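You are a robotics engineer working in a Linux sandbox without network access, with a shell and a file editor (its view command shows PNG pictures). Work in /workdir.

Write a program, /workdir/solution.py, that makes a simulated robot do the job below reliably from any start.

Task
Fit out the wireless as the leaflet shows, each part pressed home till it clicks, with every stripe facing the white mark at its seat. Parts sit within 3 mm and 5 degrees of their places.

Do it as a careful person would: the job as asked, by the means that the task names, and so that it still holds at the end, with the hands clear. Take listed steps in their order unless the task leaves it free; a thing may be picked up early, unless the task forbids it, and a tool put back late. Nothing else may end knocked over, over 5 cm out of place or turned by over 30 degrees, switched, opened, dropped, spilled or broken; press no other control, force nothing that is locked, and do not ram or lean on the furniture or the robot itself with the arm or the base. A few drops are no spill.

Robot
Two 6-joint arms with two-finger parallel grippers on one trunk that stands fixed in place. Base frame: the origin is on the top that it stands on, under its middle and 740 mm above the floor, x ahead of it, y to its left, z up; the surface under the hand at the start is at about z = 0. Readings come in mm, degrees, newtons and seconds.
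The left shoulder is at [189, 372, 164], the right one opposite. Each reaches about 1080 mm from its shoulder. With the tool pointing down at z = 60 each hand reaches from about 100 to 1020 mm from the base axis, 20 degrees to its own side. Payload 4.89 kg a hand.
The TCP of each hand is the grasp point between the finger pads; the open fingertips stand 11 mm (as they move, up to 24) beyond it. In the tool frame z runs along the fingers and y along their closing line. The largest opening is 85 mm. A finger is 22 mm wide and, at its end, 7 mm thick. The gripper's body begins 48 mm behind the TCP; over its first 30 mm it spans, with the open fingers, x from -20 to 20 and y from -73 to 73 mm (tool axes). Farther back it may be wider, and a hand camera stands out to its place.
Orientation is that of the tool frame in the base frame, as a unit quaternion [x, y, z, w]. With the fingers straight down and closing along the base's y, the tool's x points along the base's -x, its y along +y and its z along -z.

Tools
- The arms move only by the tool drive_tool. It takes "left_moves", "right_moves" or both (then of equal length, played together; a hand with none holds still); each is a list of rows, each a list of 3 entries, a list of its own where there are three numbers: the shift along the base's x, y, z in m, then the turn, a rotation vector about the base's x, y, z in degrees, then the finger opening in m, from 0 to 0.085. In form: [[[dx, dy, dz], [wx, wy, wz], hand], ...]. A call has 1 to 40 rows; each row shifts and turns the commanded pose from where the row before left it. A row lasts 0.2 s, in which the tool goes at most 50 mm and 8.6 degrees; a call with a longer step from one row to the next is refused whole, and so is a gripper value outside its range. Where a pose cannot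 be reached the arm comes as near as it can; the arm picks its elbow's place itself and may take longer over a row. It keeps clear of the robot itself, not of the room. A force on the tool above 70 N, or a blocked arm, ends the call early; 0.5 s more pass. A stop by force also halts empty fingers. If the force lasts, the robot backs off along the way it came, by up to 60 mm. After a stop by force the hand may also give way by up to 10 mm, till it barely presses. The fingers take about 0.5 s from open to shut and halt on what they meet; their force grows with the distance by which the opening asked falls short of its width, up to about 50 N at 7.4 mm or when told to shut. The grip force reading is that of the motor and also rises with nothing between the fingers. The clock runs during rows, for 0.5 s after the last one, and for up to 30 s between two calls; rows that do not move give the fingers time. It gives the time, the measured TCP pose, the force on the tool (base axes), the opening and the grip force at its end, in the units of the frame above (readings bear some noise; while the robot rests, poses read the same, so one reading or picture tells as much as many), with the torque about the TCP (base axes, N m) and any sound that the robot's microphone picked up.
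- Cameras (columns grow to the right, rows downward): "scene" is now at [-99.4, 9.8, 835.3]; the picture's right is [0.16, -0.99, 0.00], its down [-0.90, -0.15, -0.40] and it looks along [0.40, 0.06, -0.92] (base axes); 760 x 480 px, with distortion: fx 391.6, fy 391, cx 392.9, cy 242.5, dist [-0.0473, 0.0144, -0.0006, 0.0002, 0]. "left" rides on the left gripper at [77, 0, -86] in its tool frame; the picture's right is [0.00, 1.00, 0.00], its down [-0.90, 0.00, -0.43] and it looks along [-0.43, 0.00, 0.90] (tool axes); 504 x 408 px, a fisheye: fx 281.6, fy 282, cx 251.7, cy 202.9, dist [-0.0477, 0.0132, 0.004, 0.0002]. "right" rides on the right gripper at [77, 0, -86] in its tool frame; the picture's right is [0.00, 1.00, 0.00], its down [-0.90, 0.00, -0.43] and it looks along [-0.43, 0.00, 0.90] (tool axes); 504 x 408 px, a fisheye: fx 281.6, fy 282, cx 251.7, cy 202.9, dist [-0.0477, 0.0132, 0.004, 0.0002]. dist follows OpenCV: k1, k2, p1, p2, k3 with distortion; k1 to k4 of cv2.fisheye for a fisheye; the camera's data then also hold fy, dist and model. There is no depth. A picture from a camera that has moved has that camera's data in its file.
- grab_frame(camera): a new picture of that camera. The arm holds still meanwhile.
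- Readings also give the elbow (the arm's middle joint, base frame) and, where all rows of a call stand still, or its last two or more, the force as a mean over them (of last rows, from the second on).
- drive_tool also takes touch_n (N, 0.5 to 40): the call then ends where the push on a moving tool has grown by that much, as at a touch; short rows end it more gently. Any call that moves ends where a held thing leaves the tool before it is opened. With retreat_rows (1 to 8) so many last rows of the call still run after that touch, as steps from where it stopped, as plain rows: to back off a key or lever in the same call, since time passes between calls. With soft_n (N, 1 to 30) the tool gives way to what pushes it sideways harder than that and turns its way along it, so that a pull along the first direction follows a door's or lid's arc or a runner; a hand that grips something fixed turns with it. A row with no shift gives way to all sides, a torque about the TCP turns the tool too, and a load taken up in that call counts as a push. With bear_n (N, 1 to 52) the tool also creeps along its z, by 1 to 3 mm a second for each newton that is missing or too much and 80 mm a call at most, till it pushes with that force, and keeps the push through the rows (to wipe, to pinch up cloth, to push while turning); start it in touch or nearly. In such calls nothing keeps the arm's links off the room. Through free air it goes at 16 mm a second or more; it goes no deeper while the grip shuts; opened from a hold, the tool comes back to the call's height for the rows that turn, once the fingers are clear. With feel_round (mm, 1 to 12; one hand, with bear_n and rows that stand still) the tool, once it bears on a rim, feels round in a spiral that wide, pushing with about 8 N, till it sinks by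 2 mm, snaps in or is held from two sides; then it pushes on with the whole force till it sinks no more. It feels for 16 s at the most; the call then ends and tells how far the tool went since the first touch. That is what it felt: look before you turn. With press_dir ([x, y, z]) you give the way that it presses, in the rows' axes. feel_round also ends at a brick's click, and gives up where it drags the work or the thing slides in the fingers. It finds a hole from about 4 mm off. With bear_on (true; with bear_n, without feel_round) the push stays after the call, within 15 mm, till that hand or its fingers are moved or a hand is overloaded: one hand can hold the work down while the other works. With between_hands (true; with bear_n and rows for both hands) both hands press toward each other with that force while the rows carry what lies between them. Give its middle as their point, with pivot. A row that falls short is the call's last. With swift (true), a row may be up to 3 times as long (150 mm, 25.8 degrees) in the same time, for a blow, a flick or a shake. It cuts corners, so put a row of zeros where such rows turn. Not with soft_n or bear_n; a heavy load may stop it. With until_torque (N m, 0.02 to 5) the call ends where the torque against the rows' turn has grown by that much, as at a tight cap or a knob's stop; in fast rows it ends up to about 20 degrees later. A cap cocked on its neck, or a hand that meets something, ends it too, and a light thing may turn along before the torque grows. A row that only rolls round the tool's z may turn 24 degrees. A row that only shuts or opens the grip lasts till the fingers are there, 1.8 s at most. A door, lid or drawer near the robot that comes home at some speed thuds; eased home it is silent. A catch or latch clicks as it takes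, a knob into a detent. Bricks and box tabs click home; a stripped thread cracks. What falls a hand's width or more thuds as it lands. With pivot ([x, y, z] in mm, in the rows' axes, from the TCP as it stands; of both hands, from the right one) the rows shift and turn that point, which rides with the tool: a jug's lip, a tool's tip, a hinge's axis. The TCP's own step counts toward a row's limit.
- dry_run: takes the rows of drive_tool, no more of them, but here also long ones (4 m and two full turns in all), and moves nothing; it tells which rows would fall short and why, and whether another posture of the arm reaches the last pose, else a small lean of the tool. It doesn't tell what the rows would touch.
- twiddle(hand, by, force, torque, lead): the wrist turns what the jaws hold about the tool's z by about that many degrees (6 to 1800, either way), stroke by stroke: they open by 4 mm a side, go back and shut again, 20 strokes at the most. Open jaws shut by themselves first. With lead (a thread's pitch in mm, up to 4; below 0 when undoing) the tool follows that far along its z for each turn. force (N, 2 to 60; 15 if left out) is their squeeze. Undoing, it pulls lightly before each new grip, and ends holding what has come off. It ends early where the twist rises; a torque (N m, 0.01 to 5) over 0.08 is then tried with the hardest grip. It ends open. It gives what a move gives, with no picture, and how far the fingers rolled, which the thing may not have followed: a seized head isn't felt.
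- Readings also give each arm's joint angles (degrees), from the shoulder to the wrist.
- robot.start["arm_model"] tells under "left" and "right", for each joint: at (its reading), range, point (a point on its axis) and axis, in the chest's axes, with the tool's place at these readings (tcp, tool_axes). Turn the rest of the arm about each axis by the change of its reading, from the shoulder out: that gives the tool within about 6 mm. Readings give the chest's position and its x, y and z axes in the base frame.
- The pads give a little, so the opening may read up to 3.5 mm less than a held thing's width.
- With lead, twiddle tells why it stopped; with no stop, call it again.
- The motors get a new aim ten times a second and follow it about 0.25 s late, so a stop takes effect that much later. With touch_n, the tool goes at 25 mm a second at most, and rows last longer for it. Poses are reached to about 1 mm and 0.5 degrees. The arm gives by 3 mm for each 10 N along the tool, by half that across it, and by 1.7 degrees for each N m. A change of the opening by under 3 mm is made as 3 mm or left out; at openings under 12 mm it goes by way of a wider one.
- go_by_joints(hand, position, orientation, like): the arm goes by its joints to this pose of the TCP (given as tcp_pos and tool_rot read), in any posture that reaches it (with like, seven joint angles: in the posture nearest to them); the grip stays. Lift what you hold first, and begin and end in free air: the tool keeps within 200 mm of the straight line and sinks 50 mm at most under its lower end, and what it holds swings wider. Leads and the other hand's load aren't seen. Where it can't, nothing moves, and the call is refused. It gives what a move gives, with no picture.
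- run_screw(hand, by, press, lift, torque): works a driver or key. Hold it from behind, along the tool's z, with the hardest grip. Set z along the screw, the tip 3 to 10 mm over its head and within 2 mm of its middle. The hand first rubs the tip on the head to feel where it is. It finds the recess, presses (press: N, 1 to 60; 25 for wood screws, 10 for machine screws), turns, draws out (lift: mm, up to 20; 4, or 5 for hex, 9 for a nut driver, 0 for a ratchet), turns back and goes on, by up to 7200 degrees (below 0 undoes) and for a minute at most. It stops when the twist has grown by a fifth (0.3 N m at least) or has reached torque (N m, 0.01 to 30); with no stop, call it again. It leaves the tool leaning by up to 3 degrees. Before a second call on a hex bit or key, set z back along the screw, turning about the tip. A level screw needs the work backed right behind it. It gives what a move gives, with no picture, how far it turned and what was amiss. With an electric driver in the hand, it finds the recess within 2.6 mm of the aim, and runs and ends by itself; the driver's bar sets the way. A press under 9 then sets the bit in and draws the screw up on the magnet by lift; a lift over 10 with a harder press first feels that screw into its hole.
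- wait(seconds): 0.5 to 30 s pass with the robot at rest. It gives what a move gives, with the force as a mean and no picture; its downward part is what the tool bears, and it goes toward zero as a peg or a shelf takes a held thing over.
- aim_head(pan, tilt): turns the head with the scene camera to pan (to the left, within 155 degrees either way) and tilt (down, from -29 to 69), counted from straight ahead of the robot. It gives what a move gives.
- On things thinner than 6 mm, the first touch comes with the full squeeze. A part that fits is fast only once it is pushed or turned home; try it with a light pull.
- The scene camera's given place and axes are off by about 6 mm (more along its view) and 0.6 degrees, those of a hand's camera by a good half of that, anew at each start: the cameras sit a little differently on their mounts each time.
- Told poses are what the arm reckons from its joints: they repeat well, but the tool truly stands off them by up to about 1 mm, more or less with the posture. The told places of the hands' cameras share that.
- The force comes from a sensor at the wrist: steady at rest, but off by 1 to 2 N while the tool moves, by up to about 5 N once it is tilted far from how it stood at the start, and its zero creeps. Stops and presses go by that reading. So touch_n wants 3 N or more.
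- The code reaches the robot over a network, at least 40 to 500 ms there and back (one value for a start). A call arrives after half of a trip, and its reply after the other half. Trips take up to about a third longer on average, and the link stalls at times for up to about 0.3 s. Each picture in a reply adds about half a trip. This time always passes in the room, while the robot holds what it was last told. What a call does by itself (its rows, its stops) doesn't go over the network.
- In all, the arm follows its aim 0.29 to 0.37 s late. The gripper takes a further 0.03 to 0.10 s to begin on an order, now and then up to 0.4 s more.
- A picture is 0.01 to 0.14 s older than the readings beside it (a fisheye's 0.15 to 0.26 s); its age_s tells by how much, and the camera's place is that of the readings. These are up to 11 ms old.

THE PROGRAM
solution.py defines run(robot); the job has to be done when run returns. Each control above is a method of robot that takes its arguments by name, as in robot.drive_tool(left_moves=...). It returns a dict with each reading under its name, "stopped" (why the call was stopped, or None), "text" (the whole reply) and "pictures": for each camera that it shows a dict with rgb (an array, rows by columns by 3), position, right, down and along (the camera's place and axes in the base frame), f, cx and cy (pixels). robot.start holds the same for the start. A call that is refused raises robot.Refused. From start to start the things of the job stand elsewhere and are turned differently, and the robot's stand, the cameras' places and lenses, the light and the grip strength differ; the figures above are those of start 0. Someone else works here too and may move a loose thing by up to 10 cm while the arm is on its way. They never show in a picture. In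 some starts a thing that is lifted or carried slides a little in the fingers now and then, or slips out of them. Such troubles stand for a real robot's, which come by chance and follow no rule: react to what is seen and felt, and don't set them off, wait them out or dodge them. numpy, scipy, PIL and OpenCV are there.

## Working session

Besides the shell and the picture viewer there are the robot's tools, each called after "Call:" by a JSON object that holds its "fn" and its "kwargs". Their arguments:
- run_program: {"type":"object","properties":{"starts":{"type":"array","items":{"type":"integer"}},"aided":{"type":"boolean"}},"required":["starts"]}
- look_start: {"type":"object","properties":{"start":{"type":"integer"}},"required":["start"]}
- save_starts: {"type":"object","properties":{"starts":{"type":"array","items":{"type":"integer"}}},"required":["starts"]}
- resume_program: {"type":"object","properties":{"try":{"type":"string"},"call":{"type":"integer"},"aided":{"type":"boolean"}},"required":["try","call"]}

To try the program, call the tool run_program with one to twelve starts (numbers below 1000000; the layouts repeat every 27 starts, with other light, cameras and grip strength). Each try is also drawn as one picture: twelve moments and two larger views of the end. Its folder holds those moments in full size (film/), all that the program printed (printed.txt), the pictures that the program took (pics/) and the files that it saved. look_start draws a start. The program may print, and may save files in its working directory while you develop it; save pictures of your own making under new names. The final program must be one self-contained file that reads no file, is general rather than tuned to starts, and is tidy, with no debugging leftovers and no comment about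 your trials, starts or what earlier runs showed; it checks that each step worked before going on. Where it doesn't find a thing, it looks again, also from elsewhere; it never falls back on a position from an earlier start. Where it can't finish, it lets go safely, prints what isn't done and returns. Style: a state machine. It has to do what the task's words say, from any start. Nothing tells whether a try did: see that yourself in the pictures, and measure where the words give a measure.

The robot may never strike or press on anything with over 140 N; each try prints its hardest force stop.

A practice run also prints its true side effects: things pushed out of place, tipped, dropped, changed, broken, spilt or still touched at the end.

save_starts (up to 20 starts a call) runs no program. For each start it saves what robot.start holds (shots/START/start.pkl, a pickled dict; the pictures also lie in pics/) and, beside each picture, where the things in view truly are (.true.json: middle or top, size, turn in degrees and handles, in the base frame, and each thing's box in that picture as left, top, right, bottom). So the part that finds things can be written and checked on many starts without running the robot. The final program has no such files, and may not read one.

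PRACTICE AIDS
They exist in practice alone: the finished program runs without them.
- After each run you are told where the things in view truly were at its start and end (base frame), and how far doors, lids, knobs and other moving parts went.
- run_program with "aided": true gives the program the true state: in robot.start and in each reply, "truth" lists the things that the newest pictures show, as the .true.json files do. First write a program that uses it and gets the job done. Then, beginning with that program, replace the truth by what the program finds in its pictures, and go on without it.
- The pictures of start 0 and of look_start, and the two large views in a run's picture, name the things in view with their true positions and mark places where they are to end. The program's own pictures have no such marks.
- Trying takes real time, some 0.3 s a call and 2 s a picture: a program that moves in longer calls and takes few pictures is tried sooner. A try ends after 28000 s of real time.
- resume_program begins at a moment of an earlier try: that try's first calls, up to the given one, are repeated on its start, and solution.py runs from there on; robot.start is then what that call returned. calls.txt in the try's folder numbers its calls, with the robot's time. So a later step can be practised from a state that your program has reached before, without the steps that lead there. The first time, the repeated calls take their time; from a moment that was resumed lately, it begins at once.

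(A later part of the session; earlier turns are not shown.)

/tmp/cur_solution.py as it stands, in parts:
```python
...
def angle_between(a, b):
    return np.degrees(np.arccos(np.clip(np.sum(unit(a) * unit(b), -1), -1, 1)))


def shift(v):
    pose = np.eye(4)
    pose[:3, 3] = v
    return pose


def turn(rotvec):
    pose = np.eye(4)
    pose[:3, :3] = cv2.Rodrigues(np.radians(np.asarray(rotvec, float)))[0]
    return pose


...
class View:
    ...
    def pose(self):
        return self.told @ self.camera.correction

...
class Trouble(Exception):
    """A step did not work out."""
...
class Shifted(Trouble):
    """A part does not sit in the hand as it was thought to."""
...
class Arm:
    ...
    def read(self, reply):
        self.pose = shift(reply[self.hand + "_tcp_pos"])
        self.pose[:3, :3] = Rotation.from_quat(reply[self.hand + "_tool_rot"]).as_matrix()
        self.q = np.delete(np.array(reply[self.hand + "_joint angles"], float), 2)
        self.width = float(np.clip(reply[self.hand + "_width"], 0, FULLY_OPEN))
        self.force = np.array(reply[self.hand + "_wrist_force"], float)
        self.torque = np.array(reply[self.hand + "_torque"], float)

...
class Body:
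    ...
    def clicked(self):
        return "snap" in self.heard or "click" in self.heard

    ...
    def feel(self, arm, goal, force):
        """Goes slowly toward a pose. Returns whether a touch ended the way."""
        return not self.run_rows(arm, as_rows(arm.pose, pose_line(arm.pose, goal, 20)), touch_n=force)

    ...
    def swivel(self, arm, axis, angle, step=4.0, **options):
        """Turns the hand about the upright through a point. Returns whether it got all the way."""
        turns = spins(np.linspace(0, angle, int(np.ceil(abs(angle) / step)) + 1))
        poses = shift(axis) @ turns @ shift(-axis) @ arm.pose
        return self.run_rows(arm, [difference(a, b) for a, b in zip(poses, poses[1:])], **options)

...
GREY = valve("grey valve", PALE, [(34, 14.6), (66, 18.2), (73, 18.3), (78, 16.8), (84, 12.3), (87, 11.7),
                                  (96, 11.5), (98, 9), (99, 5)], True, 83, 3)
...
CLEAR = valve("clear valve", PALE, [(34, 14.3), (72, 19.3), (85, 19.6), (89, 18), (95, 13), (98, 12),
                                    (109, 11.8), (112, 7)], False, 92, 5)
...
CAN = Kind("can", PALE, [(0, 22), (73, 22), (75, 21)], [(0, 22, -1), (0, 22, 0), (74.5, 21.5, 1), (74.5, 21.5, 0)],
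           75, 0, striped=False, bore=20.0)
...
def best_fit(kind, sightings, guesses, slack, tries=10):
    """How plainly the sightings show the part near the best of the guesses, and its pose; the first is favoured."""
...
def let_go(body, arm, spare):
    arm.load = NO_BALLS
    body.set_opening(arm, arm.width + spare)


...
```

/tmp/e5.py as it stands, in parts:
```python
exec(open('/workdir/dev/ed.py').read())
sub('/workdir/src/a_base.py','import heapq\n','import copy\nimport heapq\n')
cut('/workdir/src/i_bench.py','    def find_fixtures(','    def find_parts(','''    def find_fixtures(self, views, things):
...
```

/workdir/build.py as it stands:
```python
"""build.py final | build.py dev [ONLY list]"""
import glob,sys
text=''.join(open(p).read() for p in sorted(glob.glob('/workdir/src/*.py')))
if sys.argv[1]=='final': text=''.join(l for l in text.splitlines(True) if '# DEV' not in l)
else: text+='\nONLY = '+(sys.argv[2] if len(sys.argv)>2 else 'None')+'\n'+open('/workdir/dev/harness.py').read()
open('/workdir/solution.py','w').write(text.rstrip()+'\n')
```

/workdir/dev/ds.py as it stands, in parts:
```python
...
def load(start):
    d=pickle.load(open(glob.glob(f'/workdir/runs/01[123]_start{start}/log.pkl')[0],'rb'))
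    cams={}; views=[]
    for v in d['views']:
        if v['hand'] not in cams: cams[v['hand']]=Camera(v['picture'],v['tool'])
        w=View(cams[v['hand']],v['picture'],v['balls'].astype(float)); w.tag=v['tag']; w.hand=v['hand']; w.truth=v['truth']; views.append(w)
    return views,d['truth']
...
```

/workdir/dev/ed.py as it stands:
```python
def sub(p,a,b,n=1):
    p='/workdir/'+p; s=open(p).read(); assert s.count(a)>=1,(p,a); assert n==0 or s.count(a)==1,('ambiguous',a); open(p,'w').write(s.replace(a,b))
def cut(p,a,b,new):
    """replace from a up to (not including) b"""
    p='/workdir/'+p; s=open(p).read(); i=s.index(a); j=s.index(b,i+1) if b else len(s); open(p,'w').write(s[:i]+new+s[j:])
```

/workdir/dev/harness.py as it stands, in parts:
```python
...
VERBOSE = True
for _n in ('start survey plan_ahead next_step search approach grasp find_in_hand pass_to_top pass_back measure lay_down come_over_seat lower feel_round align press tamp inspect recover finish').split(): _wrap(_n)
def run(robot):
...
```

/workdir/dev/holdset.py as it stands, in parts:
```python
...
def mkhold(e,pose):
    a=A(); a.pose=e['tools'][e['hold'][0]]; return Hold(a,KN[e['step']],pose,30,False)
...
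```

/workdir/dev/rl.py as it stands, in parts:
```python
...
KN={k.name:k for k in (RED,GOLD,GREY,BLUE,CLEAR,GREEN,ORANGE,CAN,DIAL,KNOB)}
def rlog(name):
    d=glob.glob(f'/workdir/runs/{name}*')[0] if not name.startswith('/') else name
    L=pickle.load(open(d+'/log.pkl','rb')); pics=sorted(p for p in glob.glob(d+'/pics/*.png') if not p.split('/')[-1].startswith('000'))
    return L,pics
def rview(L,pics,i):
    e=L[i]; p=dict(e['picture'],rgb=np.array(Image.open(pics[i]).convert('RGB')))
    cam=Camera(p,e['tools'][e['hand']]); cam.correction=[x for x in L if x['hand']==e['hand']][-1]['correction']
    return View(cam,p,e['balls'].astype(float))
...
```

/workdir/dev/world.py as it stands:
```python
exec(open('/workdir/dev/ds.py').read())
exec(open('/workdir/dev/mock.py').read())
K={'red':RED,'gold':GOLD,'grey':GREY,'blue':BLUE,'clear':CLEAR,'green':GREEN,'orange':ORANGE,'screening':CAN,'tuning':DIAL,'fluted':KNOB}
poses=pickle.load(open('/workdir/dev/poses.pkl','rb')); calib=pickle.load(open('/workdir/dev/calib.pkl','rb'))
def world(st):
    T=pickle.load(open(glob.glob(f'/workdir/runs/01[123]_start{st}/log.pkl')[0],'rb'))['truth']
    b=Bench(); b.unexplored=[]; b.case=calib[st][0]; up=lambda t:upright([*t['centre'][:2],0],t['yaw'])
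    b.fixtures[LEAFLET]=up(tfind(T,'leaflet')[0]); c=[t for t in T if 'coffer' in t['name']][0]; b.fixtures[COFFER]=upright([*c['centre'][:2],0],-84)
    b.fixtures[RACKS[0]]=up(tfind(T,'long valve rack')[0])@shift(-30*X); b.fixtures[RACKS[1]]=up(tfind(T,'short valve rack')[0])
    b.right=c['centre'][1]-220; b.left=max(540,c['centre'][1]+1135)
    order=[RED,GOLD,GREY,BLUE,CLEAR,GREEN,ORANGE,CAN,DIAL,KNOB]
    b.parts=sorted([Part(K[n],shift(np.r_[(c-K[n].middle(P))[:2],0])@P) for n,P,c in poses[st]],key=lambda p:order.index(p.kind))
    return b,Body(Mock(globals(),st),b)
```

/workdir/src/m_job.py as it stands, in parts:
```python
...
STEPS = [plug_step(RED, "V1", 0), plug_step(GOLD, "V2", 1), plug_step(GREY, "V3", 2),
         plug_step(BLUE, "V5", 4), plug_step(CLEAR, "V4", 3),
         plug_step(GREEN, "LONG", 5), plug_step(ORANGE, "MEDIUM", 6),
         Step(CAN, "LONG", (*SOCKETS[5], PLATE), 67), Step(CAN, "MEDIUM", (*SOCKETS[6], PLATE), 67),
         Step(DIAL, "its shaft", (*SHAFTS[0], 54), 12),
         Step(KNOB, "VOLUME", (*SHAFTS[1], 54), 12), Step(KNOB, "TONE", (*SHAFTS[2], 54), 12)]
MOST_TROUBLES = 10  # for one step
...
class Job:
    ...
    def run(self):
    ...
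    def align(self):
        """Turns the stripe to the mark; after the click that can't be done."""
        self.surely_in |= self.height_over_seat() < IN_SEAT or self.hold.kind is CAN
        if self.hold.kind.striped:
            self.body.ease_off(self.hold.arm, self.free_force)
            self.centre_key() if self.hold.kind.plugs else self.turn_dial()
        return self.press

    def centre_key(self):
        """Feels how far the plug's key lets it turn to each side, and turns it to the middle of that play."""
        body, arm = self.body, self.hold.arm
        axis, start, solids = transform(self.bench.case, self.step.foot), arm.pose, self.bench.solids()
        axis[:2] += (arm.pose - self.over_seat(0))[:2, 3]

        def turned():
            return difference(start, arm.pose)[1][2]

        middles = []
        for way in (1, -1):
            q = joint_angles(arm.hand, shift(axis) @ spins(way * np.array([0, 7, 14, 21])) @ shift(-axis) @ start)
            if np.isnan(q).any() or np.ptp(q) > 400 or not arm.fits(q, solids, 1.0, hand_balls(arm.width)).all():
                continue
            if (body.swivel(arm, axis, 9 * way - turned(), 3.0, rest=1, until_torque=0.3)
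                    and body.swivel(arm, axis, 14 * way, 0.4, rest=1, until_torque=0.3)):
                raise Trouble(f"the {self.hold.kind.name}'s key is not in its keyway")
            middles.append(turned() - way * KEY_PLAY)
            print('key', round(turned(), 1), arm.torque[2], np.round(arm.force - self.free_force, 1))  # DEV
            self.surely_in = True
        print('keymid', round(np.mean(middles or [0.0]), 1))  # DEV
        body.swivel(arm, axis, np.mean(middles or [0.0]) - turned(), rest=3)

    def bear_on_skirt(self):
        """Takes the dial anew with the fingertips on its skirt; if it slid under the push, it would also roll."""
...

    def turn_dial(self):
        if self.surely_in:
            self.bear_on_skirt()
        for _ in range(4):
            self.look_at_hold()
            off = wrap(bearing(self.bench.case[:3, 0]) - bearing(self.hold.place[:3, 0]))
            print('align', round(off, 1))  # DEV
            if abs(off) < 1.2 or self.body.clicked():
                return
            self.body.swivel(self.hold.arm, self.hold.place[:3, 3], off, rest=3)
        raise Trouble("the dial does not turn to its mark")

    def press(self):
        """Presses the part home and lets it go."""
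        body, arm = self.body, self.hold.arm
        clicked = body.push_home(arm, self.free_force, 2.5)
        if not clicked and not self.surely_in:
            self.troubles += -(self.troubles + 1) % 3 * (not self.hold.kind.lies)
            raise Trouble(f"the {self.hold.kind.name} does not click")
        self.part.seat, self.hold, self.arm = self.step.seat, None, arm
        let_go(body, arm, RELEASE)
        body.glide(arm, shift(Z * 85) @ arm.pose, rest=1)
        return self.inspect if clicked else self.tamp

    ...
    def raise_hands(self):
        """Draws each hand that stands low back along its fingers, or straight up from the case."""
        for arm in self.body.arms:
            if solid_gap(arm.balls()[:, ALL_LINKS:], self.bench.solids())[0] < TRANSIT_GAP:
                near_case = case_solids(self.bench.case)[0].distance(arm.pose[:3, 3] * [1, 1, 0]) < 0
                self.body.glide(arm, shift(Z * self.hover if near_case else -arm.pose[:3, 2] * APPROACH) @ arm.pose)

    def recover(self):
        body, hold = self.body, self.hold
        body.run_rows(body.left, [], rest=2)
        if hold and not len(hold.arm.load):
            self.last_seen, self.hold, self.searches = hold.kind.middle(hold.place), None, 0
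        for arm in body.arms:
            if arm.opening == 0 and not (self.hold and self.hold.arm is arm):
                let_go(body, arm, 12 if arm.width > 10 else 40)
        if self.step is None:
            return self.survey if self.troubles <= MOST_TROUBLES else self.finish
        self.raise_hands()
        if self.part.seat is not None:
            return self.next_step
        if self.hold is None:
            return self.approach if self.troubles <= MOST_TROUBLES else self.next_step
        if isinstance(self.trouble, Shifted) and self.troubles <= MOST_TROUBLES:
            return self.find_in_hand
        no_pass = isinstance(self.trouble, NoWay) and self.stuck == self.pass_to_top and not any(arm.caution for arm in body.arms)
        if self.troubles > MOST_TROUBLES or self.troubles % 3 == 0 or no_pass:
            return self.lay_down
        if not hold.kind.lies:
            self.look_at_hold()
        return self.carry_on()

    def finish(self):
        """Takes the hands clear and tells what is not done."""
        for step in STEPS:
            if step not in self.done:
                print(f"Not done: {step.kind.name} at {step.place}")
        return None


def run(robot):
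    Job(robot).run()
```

```bash
cd /workdir && sed -i "s#'/workdir/src/#'src/#g" /tmp/e5.py && python3 /tmp/e5.py && python3 build.py dev && { (python3 dev/resurvey.py 021 022 > /tmp/resurvey.txt 2>&1 &) ; timeout 500 python3 dev/mocktest.py "[0,3,7,9,12]"; cat /tmp/resurvey.txt; }
```

```text
0 t953 cpu40 [] ['gold valve:pass_to_top:the gold valve is not plainly seen in the hand', 'grey valve:pass_back', 'orange coil:pass_back']
3 t860 cpu37 [] ['can:pass_to_top:the can is not plainly seen in the hand']
7 t933 cpu33 [] ['dial:lay_down', 'can:lay_down', 'clear valve:lay_down', 'blue valve:pass_to_top:the blue valve is not plainly seen in the hand']
9 t948 cpu35 [] ['red valve:pass_to_top:the red valve is not plainly seen in the hand', 'blue valve:pass_back x2', 'blue valve:pass_back:the blue valve is not plainly seen in the hand', 'can:pass_to_top:the can is not plainly seen in the hand']
12 t930 cpu26 [] ['red valve:pass_back', 'blue valve:pass_back', 'clear valve:pass_to_top:the clear valve is not plainly seen in the hand']
{'plan_ahead': (5, 0.38, 0.0), 'next_step': (68, 0.0, 0.0), 'approach': (63, 0.71, 9.5), 'grasp': (63, 0.17, 8.3), 'pass_to_top': (56, 0.43, 19.4), 'measure': (51, 0.35, 17.1), 'come_over_seat': (66, 0.55, 7.2), 'lower': (60, 0.0, 2.0), 'press': (60, 0.0, 4.2), 'inspect': (60, 0.32, 5.9), 'recover': (7, 0.0, 1.2), 'find_in_hand': (12, 0.42, 15.7), 'pass_back': (6, 0.99, 15.9), 'finish': (5, 0.0, 0.0), 'lay_down': (3, 1.32, 11.8)}
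021_start27 [np.float64(0.75), np.float64(1.41), np.float64(1.36)] []
021_start28 [np.float64(1.34), np.float64(1.47), np.float64(1.47)] []
021_start32 [np.float64(1.36), np.float64(1.28), np.float64(1.41)] []
021_start33 [np.float64(1.23), np.float64(1.44), np.float64(1.12)] []
021_start34 [np.float64(1.23), np.float64(1.47), np.float64(1.39)] []
021_start35 [np.float64(1.22), np.float64(1.45), np.float64(1.44)] []
022_start37 [np.float64(1.39), np.float64(1.48), np.float64(1.48)] []
022_start38 [np.float64(1.55), np.float64(1.38), np.float64(1.36)] []
022_start39 [np.float64(1.51), np.float64(1.49), np.float64(1.29)] []
022_start40 [np.float64(1.25), np.float64(1.47), np.float64(1.11)] []
022_start41 [np.float64(1.27), np.float64(1.47), np.float64(1.4)] []
022_start42 [np.float64(1.22), np.float64(1.45), np.float64(1.43)] []
022_start43 [np.float64(1.2), np.float64(1.49), np.float64(1.46)] []
022_start44 [np.float64(1.28), np.float64(1.44), np.float64(1.32)] []
```

```bash
cd /workdir && cat dev/holdset.py; cat /tmp/h5.py; cat dev/summ.py; cat dev/force_old.txt
```

```text
"""in-hand views with their true pose (fit that agrees with the truth) -> dev/holdset.pkl (indices only)"""
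_a=__import__('sys').argv[1:]
exec(open('/workdir/dev/rl.py').read())
class A: pass
def mkhold(e,pose):
    a=A(); a.pose=e['tools'][e['hold'][0]]; return Hold(a,KN[e['step']],pose,30,False)
if __name__=='__main__':
  out=[]
  for d in sorted(sum([glob.glob(f'/workdir/runs/{a}*') for a in _a],[])):
    L,pics=rlog(d); n=0
    for i,e in enumerate(L):
        if not e['hold'] or e['state'] not in('grasp','pass_to_top','pass_back','measure') or not KN[e['step']].lies: continue
        two=e['state'].startswith('pass')
        if two and e['hand']!=e['hold'][0] or e['state']=='measure' and (e['hand']==e['hold'][0] or L[i-1]['state']=='measure' and L[i-1]['hand']==e['hand'] and e['step']!='clear valve'): continue
        idx=[i,i+1] if two else [i]; vs=[rview(L,pics,j) for j in idx]; h=mkhold(e,e['hold'][2]); k=h.kind
        t=truth_of(e,k,k.middle(h.place)) or truth_of(L[idx[-1]],k,k.middle(h.place))
        if not t: continue
        def err(p):
            W=h.arm.pose@p; return np.linalg.norm(k.middle(W)-t['centre'])+.5*abs(angle_between(W[:3,2],Z)-t['tilt'])
        p=fit_outline(k,[(v,h.arm.pose) for v in vs],h.pose,(3,3,4,4,4),reach=4.)[0]
        if err(p)>5:
            gs=sorted([h.pose]+list(h.swung()),key=err)[:6]
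            p=min([p]+[fit_outline(k,[(v,h.arm.pose) for v in vs],g,(4,4,6,6,6),reach=4.)[0] for g in gs],key=err)
        out.append(dict(run=d,idx=idx,true=p,err=err(p),kind=k.name,state=e['state'],off=angle_between(p[:3,2],h.pose[:3,2])))
        if out[-1]['off']>12 or err(p)>6: print(d[-7:],idx,k.name,e['state'],'off',round(out[-1]['off']),'err',round(err(p),1))
  pickle.dump(out,open('/workdir/dev/holdset.pkl','wb')); print(len(out))
__name__='x'
exec(open('/workdir/dev/holdset.py').read())
import collections
D=pickle.load(open('/workdir/dev/holdset.pkl','rb')); cache={}
def colour2(kind, views, pose):
    top = BASE_HIGH if kind is CLEAR else kind.crown - 5
    heights = np.concatenate([np.linspace(BASE_LOW + 3, BASE_HIGH - 3, 5), np.linspace(BASE_HIGH + 5, kind.crown - 7, 5 * (kind is not CLEAR))])[:, None, None]
    on_base, fits = (heights[..., 0] < BASE_HIGH), []
    for view in views:
        out = heading(bearing(transform(inverse(pose), view.eye)) + np.arange(-40, 41, 20))
        points = transform(pose, out * kind.radius_at(heights) + heights * Z)
        shares = colour_shares(lookup(view.tones, view.project(points)))
        fits += list(np.where(on_base, shares["black"], sum(shares[name] for name in kind.colour.split()))[view.shows(points)])
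    return sum(fits) / max(len(fits), 10)
G=collections.defaultdict(list)
for n,it in enumerate(D):
    k=KN[it['kind']]
    if it['err']>5 or it['state']=='measure': continue
    if it['run'] not in cache: cache={it['run']:rlog(it['run'])}
    L,pics=cache[it['run']]; vs=[rview(L,pics,j) for j in it['idx']]; e=L[it['idx'][0]]; h=mkhold(e,e['hold'][2]); sg=[(v,h.arm.pose) for v in vs]
    def sc(g):
        p,s=fit_outline(k,sg,g,(1,1,4,3,3) if it['state']=='grasp' else (3,3,4,4,4),reach=4.); return (.7*s+.3*(colour2(k,vs,h.arm.pose@p) if k.plugs else s),angle_between(p[:3,2],it['true'][:3,2]))
    s,a=sc(h.pose); g=(k.name if k in(CLEAR,GREY,CAN) else 'other',it['state'][:4])
    if it['off']>12: print(it['run'][-7:],it['idx'],k.name,it['state'],'off',round(it['off']),round(s,2),round(a),'true',np.round(sc(it['true']),2))
    else:
        G[g].append([s]+[sc(shift(Z*14)@turn(Y*t)@shift(-Z*14)@it['true'])[0] for t in(-45,-25,25,45)])
for g in sorted(G):
    a=np.array(G[g]); print(g,len(a),'true',np.round(np.percentile(a[:,0],[0,10,50]),2),'wrong',np.round(np.percentile(a[:,1:],[50,90,100],axis=0).T,2).tolist())
import sys,glob,re
for d in sorted(sum([glob.glob(f'/workdir/runs/{a}*') for a in sys.argv[1:]],[])):
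    print('==',d.split('/')[-1]); line=''; n='0'; last=None
    for l in open(d+'/trace.txt'):
        l=l.rstrip()
        m=re.match(r'\[(\d+)s cpu\d+ #(\d+)\] (\w+) ?(.*)',l)
        if m:
            n=m[2]
            if m[3]=='next_step':
                if line: print(line)
                line=f'{m[4][:6]:6s} #{n}'; last=None
            elif m[3] in('pass_back','lay_down','search','tamp','find_in_hand'): line+=' '+m[3].upper()
        elif l.startswith('stripes'): x=re.search(r'expected (\S+) seen (\S+) (\S+)',l); line+=f' s{x[3]}' if float(x[3])<.6 or abs(float(x[2])-float(x[1]))>8 else ' s'
        elif l.startswith('key '): pass
        elif l.startswith('keymid'): line+=' K'+l.split()[1]
        elif l.startswith('  sight'): line+=' v'+l.split()[1] if float(l.split()[1])<.55 else ''
        elif 'TEXT' in l or 'torque grew' in l or l.startswith('cwd'): pass
        elif l.startswith('skirt'): line+=' sk'+re.sub(r' +',' ',l[5:])
        elif l.startswith('  refit'): line+=' r'+l.split()[1] if float(l.split()[1])<.55 else ''
        elif l.startswith('align'): line+=' a'+l.split()[1]
        elif l.startswith('felt'): line+=' felt'+re.sub(r' +',' ',l[4:])
        elif l.startswith('misfit'): line+=' m'+l.split()[1] if float(l.split()[1])>.5 else ''
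        elif l.startswith('touch'): line+=' h'+l.split()[2]
        elif l.startswith('  push'):
            if 'snap' in l: line+=' F'+re.findall(r'-?[\d.]+',l.split('[')[1])[2]
        elif l.startswith('inspect ') : line+=' i'+l.split(']')[1].strip()+('/'+l.split('[')[0].split()[-1] if float(l.split('[')[0].split()[-1])<.6 else '')
        elif 'TRUTH' in l: x=list(map(float,re.findall(r'-?[\d.]+',l))); line+=f' T{x[3]:+.0f}'+(f' OFF{x[:3]} tilt{x[4]}' if max(map(abs,x[:2]))>2 or abs(x[2])>1.1 or x[4]>1 else '')
        elif l!=last: line+=f' |#{n} '+l.strip()[:120]+'|'; last=l
    print(line)
mine = round(robot.start['left_tcp_pos'][0] * 10) % 2
job.to_do = [STEPS[i] for i in ([0, 1, 2] if ST == 9 else [9, 10, 0, 3])]
if ST != 9:
    _os = Job.over_seat
    Job.over_seat = lambda self, h: shift([2.2, -2.0, 0]) @ _os(self, h)
    if ST % 2:
        _ph = Body.push_home
        def ph(self, arm, free, most):
            if len(arm.load): job.troubles = 1; return self.clicked()
            return _ph(self, arm, free, most)
        Body.push_home = ph
```

```bash
cd /workdir && cat > /tmp/h6.py <<'EOF'
__name__='x'
exec(open('/workdir/dev/holdset.py').read())
import collections
D=pickle.load(open('/workdir/dev/holdset.pkl','rb')); cache={}
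G=collections.defaultdict(list)
for n,it in enumerate(D):
    k=KN[it['kind']]
    if it['err']>5: continue
    if it['run'] not in cache: cache={it['run']:rlog(it['run'])}
    L,pics=cache[it['run']]; vs=[rview(L,pics,j) for j in it['idx']]; e=L[it['idx'][0]]; h=mkhold(e,e['hold'][2]); sg=[(v,h.arm.pose) for v in vs]
    def sc(g):
        if it['state']=='grasp': s,p=best_fit(k,sg,[g]+[g@shift(Z*b) for b in(-12,12,-24,24)],(1,1,4,3,3))
        elif it['state']=='measure': s,p=best_fit(k,sg,[g]+[g@shift(Z*b) for b in(-4,4)],(3,3,3,3,3))
        else: s,p=best_fit(k,sg,[g],(3,3,4,4,4))
        return s,angle_between(p[:3,2],it['true'][:3,2]),np.linalg.norm(p[:3,3]-it['true'][:3,3])
    s,a,dd=sc(h.pose); g=(k.name if k in(CLEAR,GREY,CAN) else 'other',it['state'][:4])
    if it['off']>12: print(it['run'][-7:],it['idx'],k.name,it['state'],'off',round(it['off']),round(s,2),round(a),'true',np.round(sc(it['true']),2))
    else:
        if dd>4: print('moved',it['run'][-7:],it['idx'],k.name,it['state'],round(s,2),round(a),round(dd))
        G[g].append([s]+([sc(shift(Z*14)@turn(Y*t)@shift(-Z*14)@it['true'])[0] for t in(-45,-25,25,45)] if n%3==0 else [np.nan]*4))
for g in sorted(G):
    a=np.array(G[g]); print(g,len(a),'true',np.round(np.percentile(a[:,0],[0,10,50]),2),'wrong',np.round(np.nanpercentile(a[:,1:],[50,100],axis=0).T,2).tolist())
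EOF
time python3 /tmp/h6.py 2>&1 | tail -50
```

```text
moved start27 [53] blue valve grasp 0.77 4 6
moved start28 [66, 67] clear valve pass_to_top 0.48 6 4
start32 [41] grey valve grasp off 65 0.4 66 true [0.53 0.29 0.45]
start32 [42, 43] grey valve pass_to_top off 66 0.41 70 true [0.8  0.1  0.07]
start32 [68] clear valve grasp off 64 0.5 65 true [ 0.6   2.71 22.89]
start32 [69, 70] clear valve pass_to_top off 67 0.49 77 true [0.49 2.95 1.37]
moved start32 [97] orange coil grasp 0.75 9 7
start33 [18] red valve grasp off 19 0.49 21 true [0.72 0.56 0.33]
moved start33 [53] blue valve grasp 0.74 2 6
moved start34 [35] clear valve grasp 0.6 3 5
moved start34 [96] green coil measure 0.87 5 5
moved start35 [51] blue valve grasp 0.65 5 9
moved start37 [76, 77] green coil pass_to_top 0.66 7 4
start38 [71] clear valve measure off 49 0.06 47 true [0.63 0.11 0.06]
start38 [73, 74] clear valve pass_back off 51 0.33 47 true [0.59 2.14 1.36]
start38 [75] clear valve measure off 43 0.22 39 true [0.66 0.8  2.41]
start38 [77] clear valve measure off 55 0.07 56 true [0.73 0.51 1.01]
moved start39 [89] orange coil measure 0.86 10 6
start40 [64, 65] clear valve pass_to_top off 31 0.39 28 true [0.47 0.18 0.32]
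start40 [66, 67] clear valve pass_to_top off 28 0.43 29 true [0.5  0.09 0.47]
start40 [68, 69] clear valve pass_to_top off 32 0.39 33 true [0.52 4.28 2.07]
moved start40 [85] green coil measure 0.88 8 6
moved start41 [84] orange coil grasp 0.72 6 5
moved start43 [51] blue valve grasp 0.75 6 8
('can', 'gras') 29 true [0.53 0.68 0.79] wrong [[0.53, 0.69], [0.4, 0.52], [0.28, 0.34], [0.37, 0.43]]
('can', 'meas') 28 true [0.74 0.8  0.94] wrong [[0.32, 0.54], [0.48, 0.67], [0.46, 0.66], [0.35, 0.42]]
('can', 'pass') 31 true [0.54 0.6  0.69] wrong [[0.32, 0.46], [0.31, 0.51], [0.3, 0.34], [0.24, 0.38]]
('clear valve', 'gras') 16 true [0.51 0.55 0.66] wrong [[0.46, 0.5], [0.49, 0.57], [0.54, 0.62], [0.67, 0.77]]
('clear valve', 'meas') 59 true [0.57 0.66 0.76] wrong [[0.26, 0.38], [0.32, 0.62], [0.32, 0.52], [0.24, 0.36]]
('clear valve', 'pass') 17 true [0.46 0.46 0.52] wrong [[0.4, 0.45], [0.35, 0.5], [0.39, 0.46], [0.24, 0.42]]
('grey valve', 'gras') 14 true [0.64 0.66 0.71] wrong [[0.46, 0.54], [0.46, 0.56], [0.52, 0.58], [0.43, 0.64]]
('grey valve', 'meas') 14 true [0.79 0.81 0.93] wrong [[0.23, 0.32], [0.39, 0.42], [0.4, 0.43], [0.35, 0.52]]
('grey valve', 'pass') 14 true [0.56 0.6  0.69] wrong [[0.3, 0.38], [0.39, 0.4], [0.38, 0.44], [0.33, 0.43]]
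('other', 'gras') 72 true [0.65 0.7  0.8 ] wrong [[0.41, 0.57], [0.52, 0.71], [0.5, 0.7], [0.48, 0.71]]
('other', 'meas') 67 true [0.75 0.85 0.93] wrong [[0.45, 0.58], [0.6, 0.82], [0.66, 0.82], [0.49, 0.6]]
('other', 'pass') 70 true [0.53 0.61 0.7 ] wrong [[0.33, 0.49], [0.38, 0.57], [0.47, 0.61], [0.34, 0.5]]
real	2m17.091s
user	1m55.504s
sys	0m21.293s
```

```bash
cd /workdir && grep -l "slipped\|left the tool" runs/*/trace.txt runs/*/printed.txt 2>/dev/null; for f in $(grep -l "slipped\|left the tool" runs/*/trace.txt); do echo == $f; grep -B4 -A3 "slipped\|left the tool" $f | cut -c1-170 | head -30; done; grep -c . runs/00[3-6]*/calls.txt
```

```text
runs/015_start9/trace.txt
runs/021_start32/trace.txt
runs/006_start9/printed.txt
runs/015_start9/printed.txt
== runs/015_start9/trace.txt
approach: no free way for the right arm
[300s cpu25 #39] recover 
[302s cpu25 #39] approach 
[313s cpu27 #40] grasp 
   STOP stopped in row 4 (right hand): the held thing left the tool; the commanded pose is now the measured one 320.9
grasp: the right arm was stopped: stopped in row 4 (right hand): the held thing left the tool; the commanded pose is now the measured one
[321s cpu27 #40] recover 
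[323s cpu27 #40] approach 
[323s cpu27 #40] search 
== runs/021_start32/trace.txt
[715s cpu43 #82] next_step green coil
[715s cpu43 #82] approach 
[720s cpu44 #83] grasp 
[730s cpu44 #84] pass_to_top 
   STOP stopped in row 4 (left hand): the held thing left the tool; the commanded pose is now the measured one 732.3
pass_to_top: a part slipped out of the left hand
[732s cpu44 #84] recover 
[735s cpu44 #84] approach 
[735s cpu44 #84] search 
runs/004_start9/calls.txt:44
runs/005_start9/calls.txt:55
runs/006_start9/calls.txt:74
```

```bash
cd /workdir && cat > /tmp/e6.py <<'EOF'
exec(open('/workdir/dev/ed.py').read())
J='src/m_job.py'
cut(J,'    def finish(self):','def run(robot)','''    def finish(self):
        """Sets down what is still held, takes the hands clear and tells what is not done."""
        try:
            if self.hold:
                arm, self.hold = self.hold.arm, None
                self.body.feel(arm, shift(-Z * arm.pose[2, 3]) @ arm.pose, 4)
                let_go(self.body, arm, 16)
            self.raise_hands()
        except (Trouble, self.body.robot.Refused) as trouble:
            print(f"finish: {trouble}")
        for step in STEPS:
            if step not in self.done:
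                print(f"Not done: {step.kind.name} at {step.place}")
        return None


''')
sub(J,'''            self.troubles += -(self.troubles + 1) % 3 * (not self.hold.kind.lies)
            raise Trouble(f"the {self.hold.kind.name} does not click")
''','''            raise Shifted(f"the {self.hold.kind.name} does not click")
''')
sub(J,'''        if isinstance(self.trouble, Shifted) and self.troubles <= MOST_TROUBLES:
            return self.find_in_hand
''','''        if isinstance(self.trouble, Shifted) and self.troubles <= MOST_TROUBLES:
            return self.find_in_hand if hold.kind.lies else self.lay_down
''')
sub(J,'''            self.centre_key() if self.hold.kind.plugs else self.turn_dial()
        return self.press
''','''            return self.centre_key if self.hold.kind.plugs else self.turn_dial
        return self.press
''')
sub(J,'''        body.swivel(arm, axis, np.mean(middles or [0.0]) - turned(), rest=3)
''','''        body.swivel(arm, axis, np.mean(middles or [0.0]) - turned(), rest=3)
        return self.press
''')
sub(J,'''if np.isnan(q).any() or np.ptp(q) > 400 or not arm.fits''','''if not np.all(np.ptp(q, 0) < 60) or not arm.fits''')
sub(J,'''            if abs(off) < 1.2 or self.body.clicked():
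                return
''','''            if abs(off) < 1.2 or self.body.clicked():
                return self.press
''')
sub(J,'''    def turn_dial(self):
''','''    def turn_dial(self):
        """Turns the dial on its shaft till the hand's camera shows its stripe at the mark."""
''')
sub('dev/harness.py','align press','align centre_key turn_dial press')
EOF
python3 /tmp/e6.py && python3 build.py dev && timeout 500 python3 - <<'EOF'
import subprocess
s=open('/workdir/dev/mocktest.py').read()
print(subprocess.run(['python3','/workdir/dev/mocktest.py','[1]'],capture_output=True,text=True))
EOF
```

```text
CompletedProcess(args=['python3', '/workdir/dev/mocktest.py', '[1]'], returncode=0, stdout="1 t980 cpu29 [] ['gold valve:lay_down', 'gold valve:pass_back x2', 'gold valve:pass_back:the gold valve is not plainly seen in the hand', 'can:pass_to_top:the can is not plainly seen in the hand']\n{'plan_ahead': (1, 0.01, 0.0), 'next_step': (13, 0.0, 0.0), 'approach': (13, 0.66, 8.4), 'grasp': (13, 0.33, 8.4), 'pass_to_top': (11, 0.26, 20.1), 'measure': (11, 0.32, 16.3), 'come_over_seat': (14, 0.3, 8.6), 'lower': (12, 0.0, 2.0), 'press': (12, 0.0, 4.2), 'inspect': (12, 0.22, 5.7), 'lay_down': (1, 0.08, 7.6), 'find_in_hand': (4, 0.3, 14.8), 'pass_back': (2, 0.52, 12.4), 'recover': (2, 0.0, 1.2), 'finish': (1, 0.01, 0.0)}\n", stderr='')
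```

Call:
{"fn": "run_program", "kwargs": {"starts": [45,46,47,48,49,50,51,52], "aided": true}}

```text
start 45: the program ran to its end; ended at 1290 s after 592 calls; force stops 0; side effects: none; picture: runs/023_start45/film.png
truly, at the start (base frame, mm): wireless case middle [261.0, -31.0, 33.0], turned 9.0 degrees; red valve middle [444.0, 117.0, 15.0], turned -138.0 degrees; gold valve middle [414.0, 367.0, 15.0], turned 143.0 degrees; grey valve middle [463.0, 226.0, 18.0], turned 28.0 degrees; clear valve middle [338.0, -197.0, 19.0], turned 28.0 degrees; blue valve middle [477.0, -472.0, 17.0], turned -169.0 degrees; green coil middle [115.0, 151.0, 15.0], turned 8.0 degrees; screening can middle [376.0, 229.0, 22.0], turned 179.0 degrees; orange coil middle [136.0, -238.0, 15.0], turned -141.0 degrees; screening can middle [456.0, -243.0, 22.0], turned -111.0 degrees; fluted knob middle [454.0, 291.0, 9.0], turned -35.0 degrees; fluted knob middle [409.0, -369.0, 9.0], turned -28.0 degrees; tuning dial middle [548.0, -304.0, 11.0], turned 46.0 degrees; coffer lid middle [645.0, -475.0, 59.0], turned to -0.0 degrees (shut 0.0, open 100.0); wireless leaflet middle [618.0, 38.0, 133.0], turned -94.0 degrees; spares coffer middle [646.0, -475.0, 28.0], turned -84.0 degrees
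truly, at the end (base frame, mm): wireless case middle [260.0, -31.0, 33.0], turned 10.0 degrees; red valve middle [133.0, 0.0, 97.0], turned 9.0 degrees; gold valve middle [192.0, 10.0, 101.0], turned 10.0 degrees; grey valve middle [252.0, 20.0, 104.0], turned 10.0 degrees; clear valve middle [311.0, 30.0, 107.0], turned 8.0 degrees; blue valve middle [370.0, 40.0, 102.0], turned 9.0 degrees; screening can middle [385.0, -51.0, 88.0], turned -21.0 degrees; screening can middle [149.0, -91.0, 88.0], turned 89.0 degrees; fluted knob middle [327.0, -66.0, 63.0], turned -90.0 degrees; fluted knob middle [209.0, -86.0, 63.0], turned 60.0 degrees; tuning dial middle [267.0, -71.0, 65.0], turned 11.0 degrees; wireless leaflet middle [618.0, 38.0, 133.0], turned -94.0 degrees; short valve rack middle [266.0, -315.0, 11.0], turned -90.0 degrees; long valve rack middle [266.0, 300.0, 11.0], turned -90.0 degrees
truly, parts that move: coffer lid turns from 0 (shut) to 100 (open) degrees: -0 at the start, -0 to -0 on the way, -0 at the end
end 1289.7 cpu 50 MB 246

start 46: the program ran to its end; ended at 1483 s after 643 calls; force stops 0; side effects: none; picture: runs/023_start46/film.png
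truly, at the start (base frame, mm): wireless case middle [336.0, -65.0, 33.0], turned -90.0 degrees; red valve middle [469.0, 29.0, 15.0], turned -45.0 degrees; gold valve middle [174.0, -95.0, 15.0], turned 141.0 degrees; grey valve middle [188.0, 167.0, 18.0], turned 74.0 degrees; clear valve middle [285.0, -499.0, 19.0], turned 0.0 degrees; blue valve middle [473.0, -158.0, 17.0], turned -147.0 degrees; green coil middle [465.0, 195.0, 15.0], turned 7.0 degrees; screening can middle [359.0, 164.0, 22.0], turned -30.0 degrees; orange coil middle [160.0, -253.0, 15.0], turned -118.0 degrees; screening can middle [474.0, -54.0, 22.0], turned -9.0 degrees; fluted knob middle [407.0, 356.0, 9.0], turned 154.0 degrees; fluted knob middle [102.0, -97.0, 9.0], turned 150.0 degrees; tuning dial middle [446.0, -275.0, 11.0], turned -40.0 degrees; wireless leaflet middle [629.0, -58.0, 133.0], turned -91.0 degrees; coffer lid middle [645.0, -525.0, 59.0], turned to -0.0 degrees (shut 0.0, open 100.0); spares coffer middle [646.0, -525.0, 28.0], turned -84.0 degrees
truly, at the end (base frame, mm): wireless case middle [336.0, -65.0, 33.0], turned -90.0 degrees; red valve middle [388.0, 55.0, 97.0], turned -90.0 degrees; gold valve middle [388.0, -5.0, 101.0], turned -90.0 degrees; grey valve middle [388.0, -65.0, 104.0], turned -89.0 degrees; clear valve middle [388.0, -125.0, 107.0], turned -89.0 degrees; blue valve middle [388.0, -185.0, 102.0], turned -90.0 degrees; screening can middle [296.0, 55.0, 88.0], turned -178.0 degrees; screening can middle [296.0, -185.0, 88.0], turned 39.0 degrees; fluted knob middle [291.0, -125.0, 63.0], turned 90.0 degrees; fluted knob middle [291.0, -5.0, 63.0], turned -150.0 degrees; tuning dial middle [296.0, -65.0, 65.0], turned -90.0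 degrees; wireless leaflet middle [629.0, -58.0, 133.0], turned -91.0 degrees; short valve rack middle [266.0, -365.0, 11.0], turned -90.0 degrees
truly, parts that move: coffer lid turns from 0 (shut) to 100 (open) degrees: -0 at the start, -0 to -0 on the way, -0 at the end
end 1483.0 cpu 54 MB 249

start 47: the program ran to its end; ended at 1299 s after 655 calls; force stops 0; side effects: none; picture: runs/023_start47/film.png
truly, at the start (base frame, mm): wireless case middle [347.0, -155.0, 33.0], turned -87.0 degrees; red valve middle [160.0, 272.0, 15.0], turned -72.0 degrees; gold valve middle [173.0, -35.0, 15.0], turned -125.0 degrees; grey valve middle [182.0, 144.0, 18.0], turned 143.0 degrees; clear valve middle [382.0, -553.0, 19.0], turned 17.0 degrees; blue valve middle [324.0, -378.0, 17.0], turned 19.0 degrees; green coil middle [185.0, -226.0, 15.0], turned -150.0 degrees; screening can middle [205.0, 321.0, 22.0], turned -40.0 degrees; orange coil middle [499.0, -458.0, 15.0], turned -38.0 degrees; screening can middle [419.0, -453.0, 22.0], turned 65.0 degrees; fluted knob middle [176.0, 65.0, 9.0], turned -110.0 degrees; fluted knob middle [212.0, -622.0, 9.0], turned 128.0 degrees; tuning dial middle [416.0, -375.0, 11.0], turned -177.0 degrees; short valve rack middle [266.0, -465.0, 11.0], turned -90.0 degrees; wireless leaflet middle [579.0, -128.0, 133.0], turned -86.0 degrees; coffer lid middle [646.0, -625.0, 59.0], turned to -0.0 degrees (shut 0.0, open 100.0)
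truly, at the end (base frame, mm): wireless case middle [347.0, -155.0, 33.0], turned -87.0 degrees; red valve middle [392.0, -33.0, 97.0], turned -87.0 degrees; gold valve middle [395.0, -93.0, 101.0], turned -86.0 degrees; grey valve middle [399.0, -152.0, 104.0], turned -86.0 degrees; clear valve middle [403.0, -212.0, 107.0], turned -87.0 degrees; blue valve middle [406.0, -272.0, 102.0], turned -86.0 degrees; screening can middle [300.0, -38.0, 88.0], turned -7.0 degrees; screening can middle [314.0, -278.0, 88.0], turned -17.0 degrees; fluted knob middle [299.0, -98.0, 63.0], turned -148.0 degrees; fluted knob middle [306.0, -218.0, 63.0], turned 78.0 degrees; tuning dial middle [307.0, -158.0, 65.0], turned -86.0 degrees; wireless leaflet middle [579.0, -128.0, 133.0], turned -86.0 degrees; short valve rack middle [266.0, -465.0, 11.0], turned -90.0 degrees
truly, parts that move: coffer lid turns from 0 (shut) to 100 (open) degrees: -0 at the start, -0 to -0 on the way, -0 at the end
end 1299.0 cpu 56 MB 243

start 48: the program ran to its end; ended at 1188 s after 567 calls; force stops 0; side effects: none; picture: runs/023_start48/film.png
truly, at the start (base frame, mm): wireless case middle [346.0, -28.0, 33.0], turned 88.0 degrees; red valve middle [331.0, 407.0, 15.0], turned 11.0 degrees; gold valve middle [441.0, 238.0, 15.0], turned -98.0 degrees; grey valve middle [199.0, 390.0, 18.0], turned -157.0 degrees; clear valve middle [371.0, -285.0, 19.0], turned 173.0 degrees; blue valve middle [190.0, -75.0, 17.0], turned 164.0 degrees; green coil middle [482.0, 111.0, 15.0], turned 170.0 degrees; screening can middle [134.0, 138.0, 22.0], turned 0.0 degrees; orange coil middle [125.0, -184.0, 15.0], turned -119.0 degrees; screening can middle [495.0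, -282.0, 22.0], turned 128.0 degrees; fluted knob middle [419.0, 319.0, 9.0], turned 153.0 degrees; fluted knob middle [490.0, -56.0, 9.0], turned -58.0 degrees; tuning dial middle [401.0, -467.0, 11.0], turned -29.0 degrees; wireless leaflet middle [630.0, -8.0, 133.0], turned -90.0 degrees; coffer lid middle [645.0, -475.0, 59.0], turned to -0.0 degrees (shut 0.0, open 100.0); spares coffer middle [646.0, -475.0, 28.0], turned -84.0 degrees
truly, at the end (base frame, mm): wireless case middle [346.0, -28.0, 33.0], turned 88.0 degrees; red valve middle [291.0, -146.0, 97.0], turned 88.0 degrees; gold valve middle [292.0, -86.0, 101.0], turned 89.0 degrees; grey valve middle [294.0, -26.0, 104.0], turned 88.0 degrees; clear valve middle [296.0, 34.0, 107.0], turned 88.0 degrees; blue valve middle [297.0, 93.0, 102.0], turned 88.0 degrees; screening can middle [134.0, 138.0, 22.0], turned 0.0 degrees; orange coil middle [389.0, 91.0, 84.0], turned 89.0 degrees; screening can middle [383.0, -149.0, 88.0], turned 119.0 degrees; fluted knob middle [393.0, 31.0, 63.0], turned 137.0 degrees; fluted knob middle [389.0, -89.0, 63.0], turned -93.0 degrees; tuning dial middle [386.0, -29.0, 65.0], turned 88.0 degrees; wireless leaflet middle [630.0, -8.0, 133.0], turned -90.0 degrees; long valve rack middle [266.0, 300.0, 11.0], turned -90.0 degrees
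truly, parts that move: coffer lid turns from 0 (shut) to 100 (open) degrees: -0 at the start, -0 to -0 on the way, -0 at the end
Not done: can at MEDIUM
end 1187.6 cpu 48 MB 240

start 49: the program ran to its end; ended at 1162 s after 582 calls; force stops 0; side effects: none; picture: runs/023_start49/film.png
truly, at the start (base frame, mm): wireless case middle [316.0, 80.0, 33.0], turned -175.0 degrees; red valve middle [486.0, 280.0, 15.0], turned 43.0 degrees; gold valve middle [247.0, 526.0, 15.0], turned -160.0 degrees; grey valve middle [344.0, 273.0, 18.0], turned -6.0 degrees; clear valve middle [451.0, -179.0, 19.0], turned 147.0 degrees; blue valve middle [259.0, -397.0, 17.0], turned -57.0 degrees; green coil middle [428.0, 310.0, 15.0], turned 179.0 degrees; screening can middle [81.0, 156.0, 22.0], turned 123.0 degrees; orange coil middle [374.0, -225.0, 15.0], turned 49.0 degrees; screening can middle [308.0, -87.0, 22.0], turned -146.0 degrees; fluted knob middle [355.0, 357.0, 9.0], turned 96.0 degrees; fluted knob middle [369.0, -306.0, 9.0], turned 7.0 degrees; tuning dial middle [493.0, -293.0, 11.0], turned 0.0 degrees; wireless leaflet middle [625.0, 35.0, 133.0], turned -90.0 degrees; coffer lid middle [645.0, -425.0, 59.0], turned to -0.0 degrees (shut 0.0, open 100.0); spares coffer middle [646.0, -425.0, 28.0], turned -84.0 degrees
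truly, at the end (base frame, mm): wireless case middle [316.0, 80.0, 33.0], turned -175.0 degrees; red valve middle [440.0, 39.0, 97.0], turned -175.0 degrees; gold valve middle [381.0, 34.0, 101.0], turned -176.0 degrees; grey valve middle [321.0, 28.0, 104.0], turned -175.0 degrees; clear valve middle [261.0, 23.0, 107.0], turned -174.0 degrees; blue valve middle [201.0, 18.0, 102.0], turned -175.0 degrees; screening can middle [81.0, 156.0, 22.0], turned 123.0 degrees; orange coil middle [193.0, 109.0, 84.0], turned -174.0 degrees; screening can middle [432.0, 131.0, 88.0], turned 175.0 degrees; fluted knob middle [372.0, 130.0, 63.0], turned 6.0 degrees; fluted knob middle [253.0, 120.0, 63.0], turned 70.0 degrees; tuning dial middle [313.0, 120.0, 65.0], turned -175.0 degrees; long valve rack middle [266.0, 350.0, 11.0], turned -90.0 degrees; wireless leaflet middle [625.0, 35.0, 133.0], turned -90.0 degrees; short valve rack middle [266.0, -265.0, 11.0], turned -90.0 degrees
truly, parts that move: coffer lid turns from 0 (shut) to 100 (open) degrees: -0 at the start, -0 to -0 on the way, -0 at the end
Not done: can at MEDIUM
end 1162.2 cpu 52 MB 252

start 50: the program ran to its end; ended at 1395 s after 659 calls; force stops 0; side effects: none; picture: runs/023_start50/film.png
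truly, at the start (base frame, mm): wireless case middle [254.0, 33.0, 33.0], turned -180.0 degrees; red valve middle [461.0, 174.0, 15.0], turned -73.0 degrees; gold valve middle [217.0, 397.0, 15.0], turned 28.0 degrees; grey valve middle [337.0, 394.0, 18.0], turned 14.0 degrees; clear valve middle [138.0, -212.0, 19.0], turned 29.0 degrees; blue valve middle [240.0, -160.0, 17.0], turned 73.0 degrees; green coil middle [206.0, 225.0, 15.0], turned 75.0 degrees; screening can middle [437.0, 388.0, 22.0], turned 179.0 degrees; orange coil middle [481.0, -278.0, 15.0], turned 97.0 degrees; screening can middle [367.0, -222.0, 22.0], turned 0.0 degrees; fluted knob middle [557.0, 243.0, 9.0], turned -110.0 degrees; fluted knob middle [471.0, -120.0, 9.0], turned 82.0 degrees; tuning dial middle [451.0, -210.0, 11.0], turned -92.0 degrees; wireless leaflet middle [625.0, -15.0, 133.0], turned -90.0 degrees; long valve rack middle [309.0, 283.0, 11.0], turned -72.0 degrees
truly, at the end (base frame, mm): wireless case middle [254.0, 33.0, 33.0], turned -180.0 degrees; red valve middle [374.0, -18.0, 97.0], turned -180.0 degrees; gold valve middle [314.0, -18.0, 101.0], turned 180.0 degrees; grey valve middle [254.0, -19.0, 104.0], turned -180.0 degrees; clear valve middle [194.0, -19.0, 107.0], turned 180.0 degrees; blue valve middle [134.0, -19.0, 102.0], turned 178.0 degrees; green coil middle [374.0, 74.0, 84.0], turned -180.0 degrees; screening can middle [134.0, 73.0, 88.0], turned -90.0 degrees; screening can middle [307.0, -146.0, 23.0], turned -21.0 degrees; fluted knob middle [194.0, 78.0, 63.0], turned 173.0 degrees; fluted knob middle [314.0, 79.0, 63.0], turned 106.0 degrees; tuning dial middle [254.0, 73.0, 65.0], turned 180.0 degrees; long valve rack middle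 [309.0, 283.0, 11.0], turned -72.0 degrees; wireless leaflet middle [625.0, -15.0, 133.0], turned -90.0 degrees; short valve rack middle [266.0, -315.0, 11.0], turned -90.0 degrees
truly, parts that move: coffer lid turns from 0 (shut) to 100 (open) degrees: -0 at the start, -0 to -0 on the way, -0 at the end
Not done: can at LONG
end 1394.9 cpu 62 MB 252

start 51: the program ran to its end; ended at 1278 s after 620 calls; force stops 0; side effects: none; picture: runs/023_start51/film.png
truly, at the start (base frame, mm): wireless case middle [212.0, -59.0, 33.0], turned -89.0 degrees; red valve middle [262.0, 345.0, 15.0], turned 149.0 degrees; gold valve middle [204.0, 201.0, 19.0], turned 160.0 degrees; grey valve middle [235.0, 275.0, 18.0], turned 107.0 degrees; clear valve middle [280.0, -513.0, 19.0], turned -46.0 degrees; blue valve middle [377.0, -535.0, 17.0], turned 11.0 degrees; green coil middle [463.0, -19.0, 15.0], turned -63.0 degrees; screening can middle [482.0, 331.0, 22.0], turned -68.0 degrees; orange coil middle [442.0, -205.0, 15.0], turned -87.0 degrees; screening can middle [399.0, -302.0, 22.0], turned -13.0 degrees; fluted knob middle [487.0, 184.0, 9.0], turned -91.0 degrees; fluted knob middle [359.0, -172.0, 9.0], turned 72.0 degrees; tuning dial middle [433.0, -125.0, 11.0], turned -95.0 degrees; wireless leaflet middle [625.0, -65.0, 133.0], turned -90.0 degrees; coffer lid middle [645.0, -525.0, 59.0], turned to -0.0 degrees (shut 0.0, open 100.0); spares coffer middle [646.0, -525.0, 28.0], turned -84.0 degrees
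truly, at the end (base frame, mm): wireless case middle [211.0, -58.0, 33.0], turned -88.0 degrees; red valve middle [260.0, 63.0, 97.0], turned -89.0 degrees; gold valve middle [261.0, 3.0, 101.0], turned -88.0 degrees; grey valve middle [263.0, -57.0, 104.0], turned -88.0 degrees; clear valve middle [265.0, -117.0, 107.0], turned -88.0 degrees; blue valve middle [266.0, -177.0, 102.0], turned -89.0 degrees; screening can middle [168.0, 60.0, 88.0], turned -89.0 degrees; screening can middle [174.0, -179.0, 88.0], turned 82.0 degrees; fluted knob middle [168.0, -120.0, 63.0], turned -64.0 degrees; fluted knob middle [164.0, 0.0, 63.0], turned 95.0 degrees; tuning dial middle [171.0, -59.0, 65.0], turned -89.0 degrees; short valve rack middle [266.0, -365.0, 11.0], turned -90.0 degrees
truly, parts that move: coffer lid turns from 0 (shut) to 100 (open) degrees: -0 at the start, -0 to -0 on the way, -0 at the end
end 1278.4 cpu 57 MB 244

start 52: the program ran to its end; ended at 1355 s after 670 calls; force stops 0; side effects: none; picture: runs/023_start52/film.png
truly, at the start (base frame, mm): wireless case middle [331.0, 64.0, 33.0], turned -90.0 degrees; red valve middle [310.0, 461.0, 15.0], turned -149.0 degrees; gold valve middle [187.0, 48.0, 15.0], turned -21.0 degrees; grey valve middle [244.0, 401.0, 18.0], turned -48.0 degrees; clear valve middle [464.0, -178.0, 19.0], turned 171.0 degrees; blue valve middle [404.0, -396.0, 17.0], turned -123.0 degrees; green coil middle [149.0, 190.0, 15.0], turned -30.0 degrees; screening can middle [353.0, 374.0, 22.0], turned 148.0 degrees; orange coil middle [479.0, 11.0, 15.0], turned -161.0 degrees; fluted knob middle [362.0, 497.0, 9.0], turned -5.0 degrees; fluted knob middle [566.0, -179.0, 9.0],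 turned 152.0 degrees; tuning dial middle [364.0, -218.0, 11.0], turned -54.0 degrees; wireless leaflet middle [625.0, 85.0, 133.0], turned -90.0 degrees; coffer lid middle [645.0, -375.0, 59.0], turned to -0.0 degrees (shut 0.0, open 100.0); spares coffer middle [646.0, -375.0, 28.0], turned -84.0 degrees; short valve rack middle [266.0, -215.0, 11.0], turned -90.0 degrees
truly, at the end (base frame, mm): wireless case middle [331.0, 65.0, 33.0], turned -89.0 degrees; red valve middle [382.0, 185.0, 97.0], turned -89.0 degrees; gold valve middle [382.0, 125.0, 101.0], turned -90.0 degrees; grey valve middle [383.0, 65.0, 104.0], turned -88.0 degrees; clear valve middle [383.0, 5.0, 107.0], turned -90.0 degrees; blue valve middle [384.0, -55.0, 102.0], turned -90.0 degrees; screening can middle [290.0, 184.0, 88.0], turned -180.0 degrees; screening can middle [292.0, -56.0, 88.0], turned -70.0 degrees; fluted knob middle [285.0, 124.0, 63.0], turned -75.0 degrees; fluted knob middle [286.0, 4.0, 63.0], turned 175.0 degrees; tuning dial middle [291.0, 64.0, 65.0], turned -89.0 degrees; short valve rack middle [266.0, -215.0, 11.0], turned -90.0 degrees; wireless leaflet middle [625.0, 85.0, 133.0], turned -90.0 degrees
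truly, parts that move: coffer lid turns from 0 (shut) to 100 (open) degrees: -0 at the start, -0 to -0 on the way, -0 at the end
end 1355.0 cpu 63 MB 246
```

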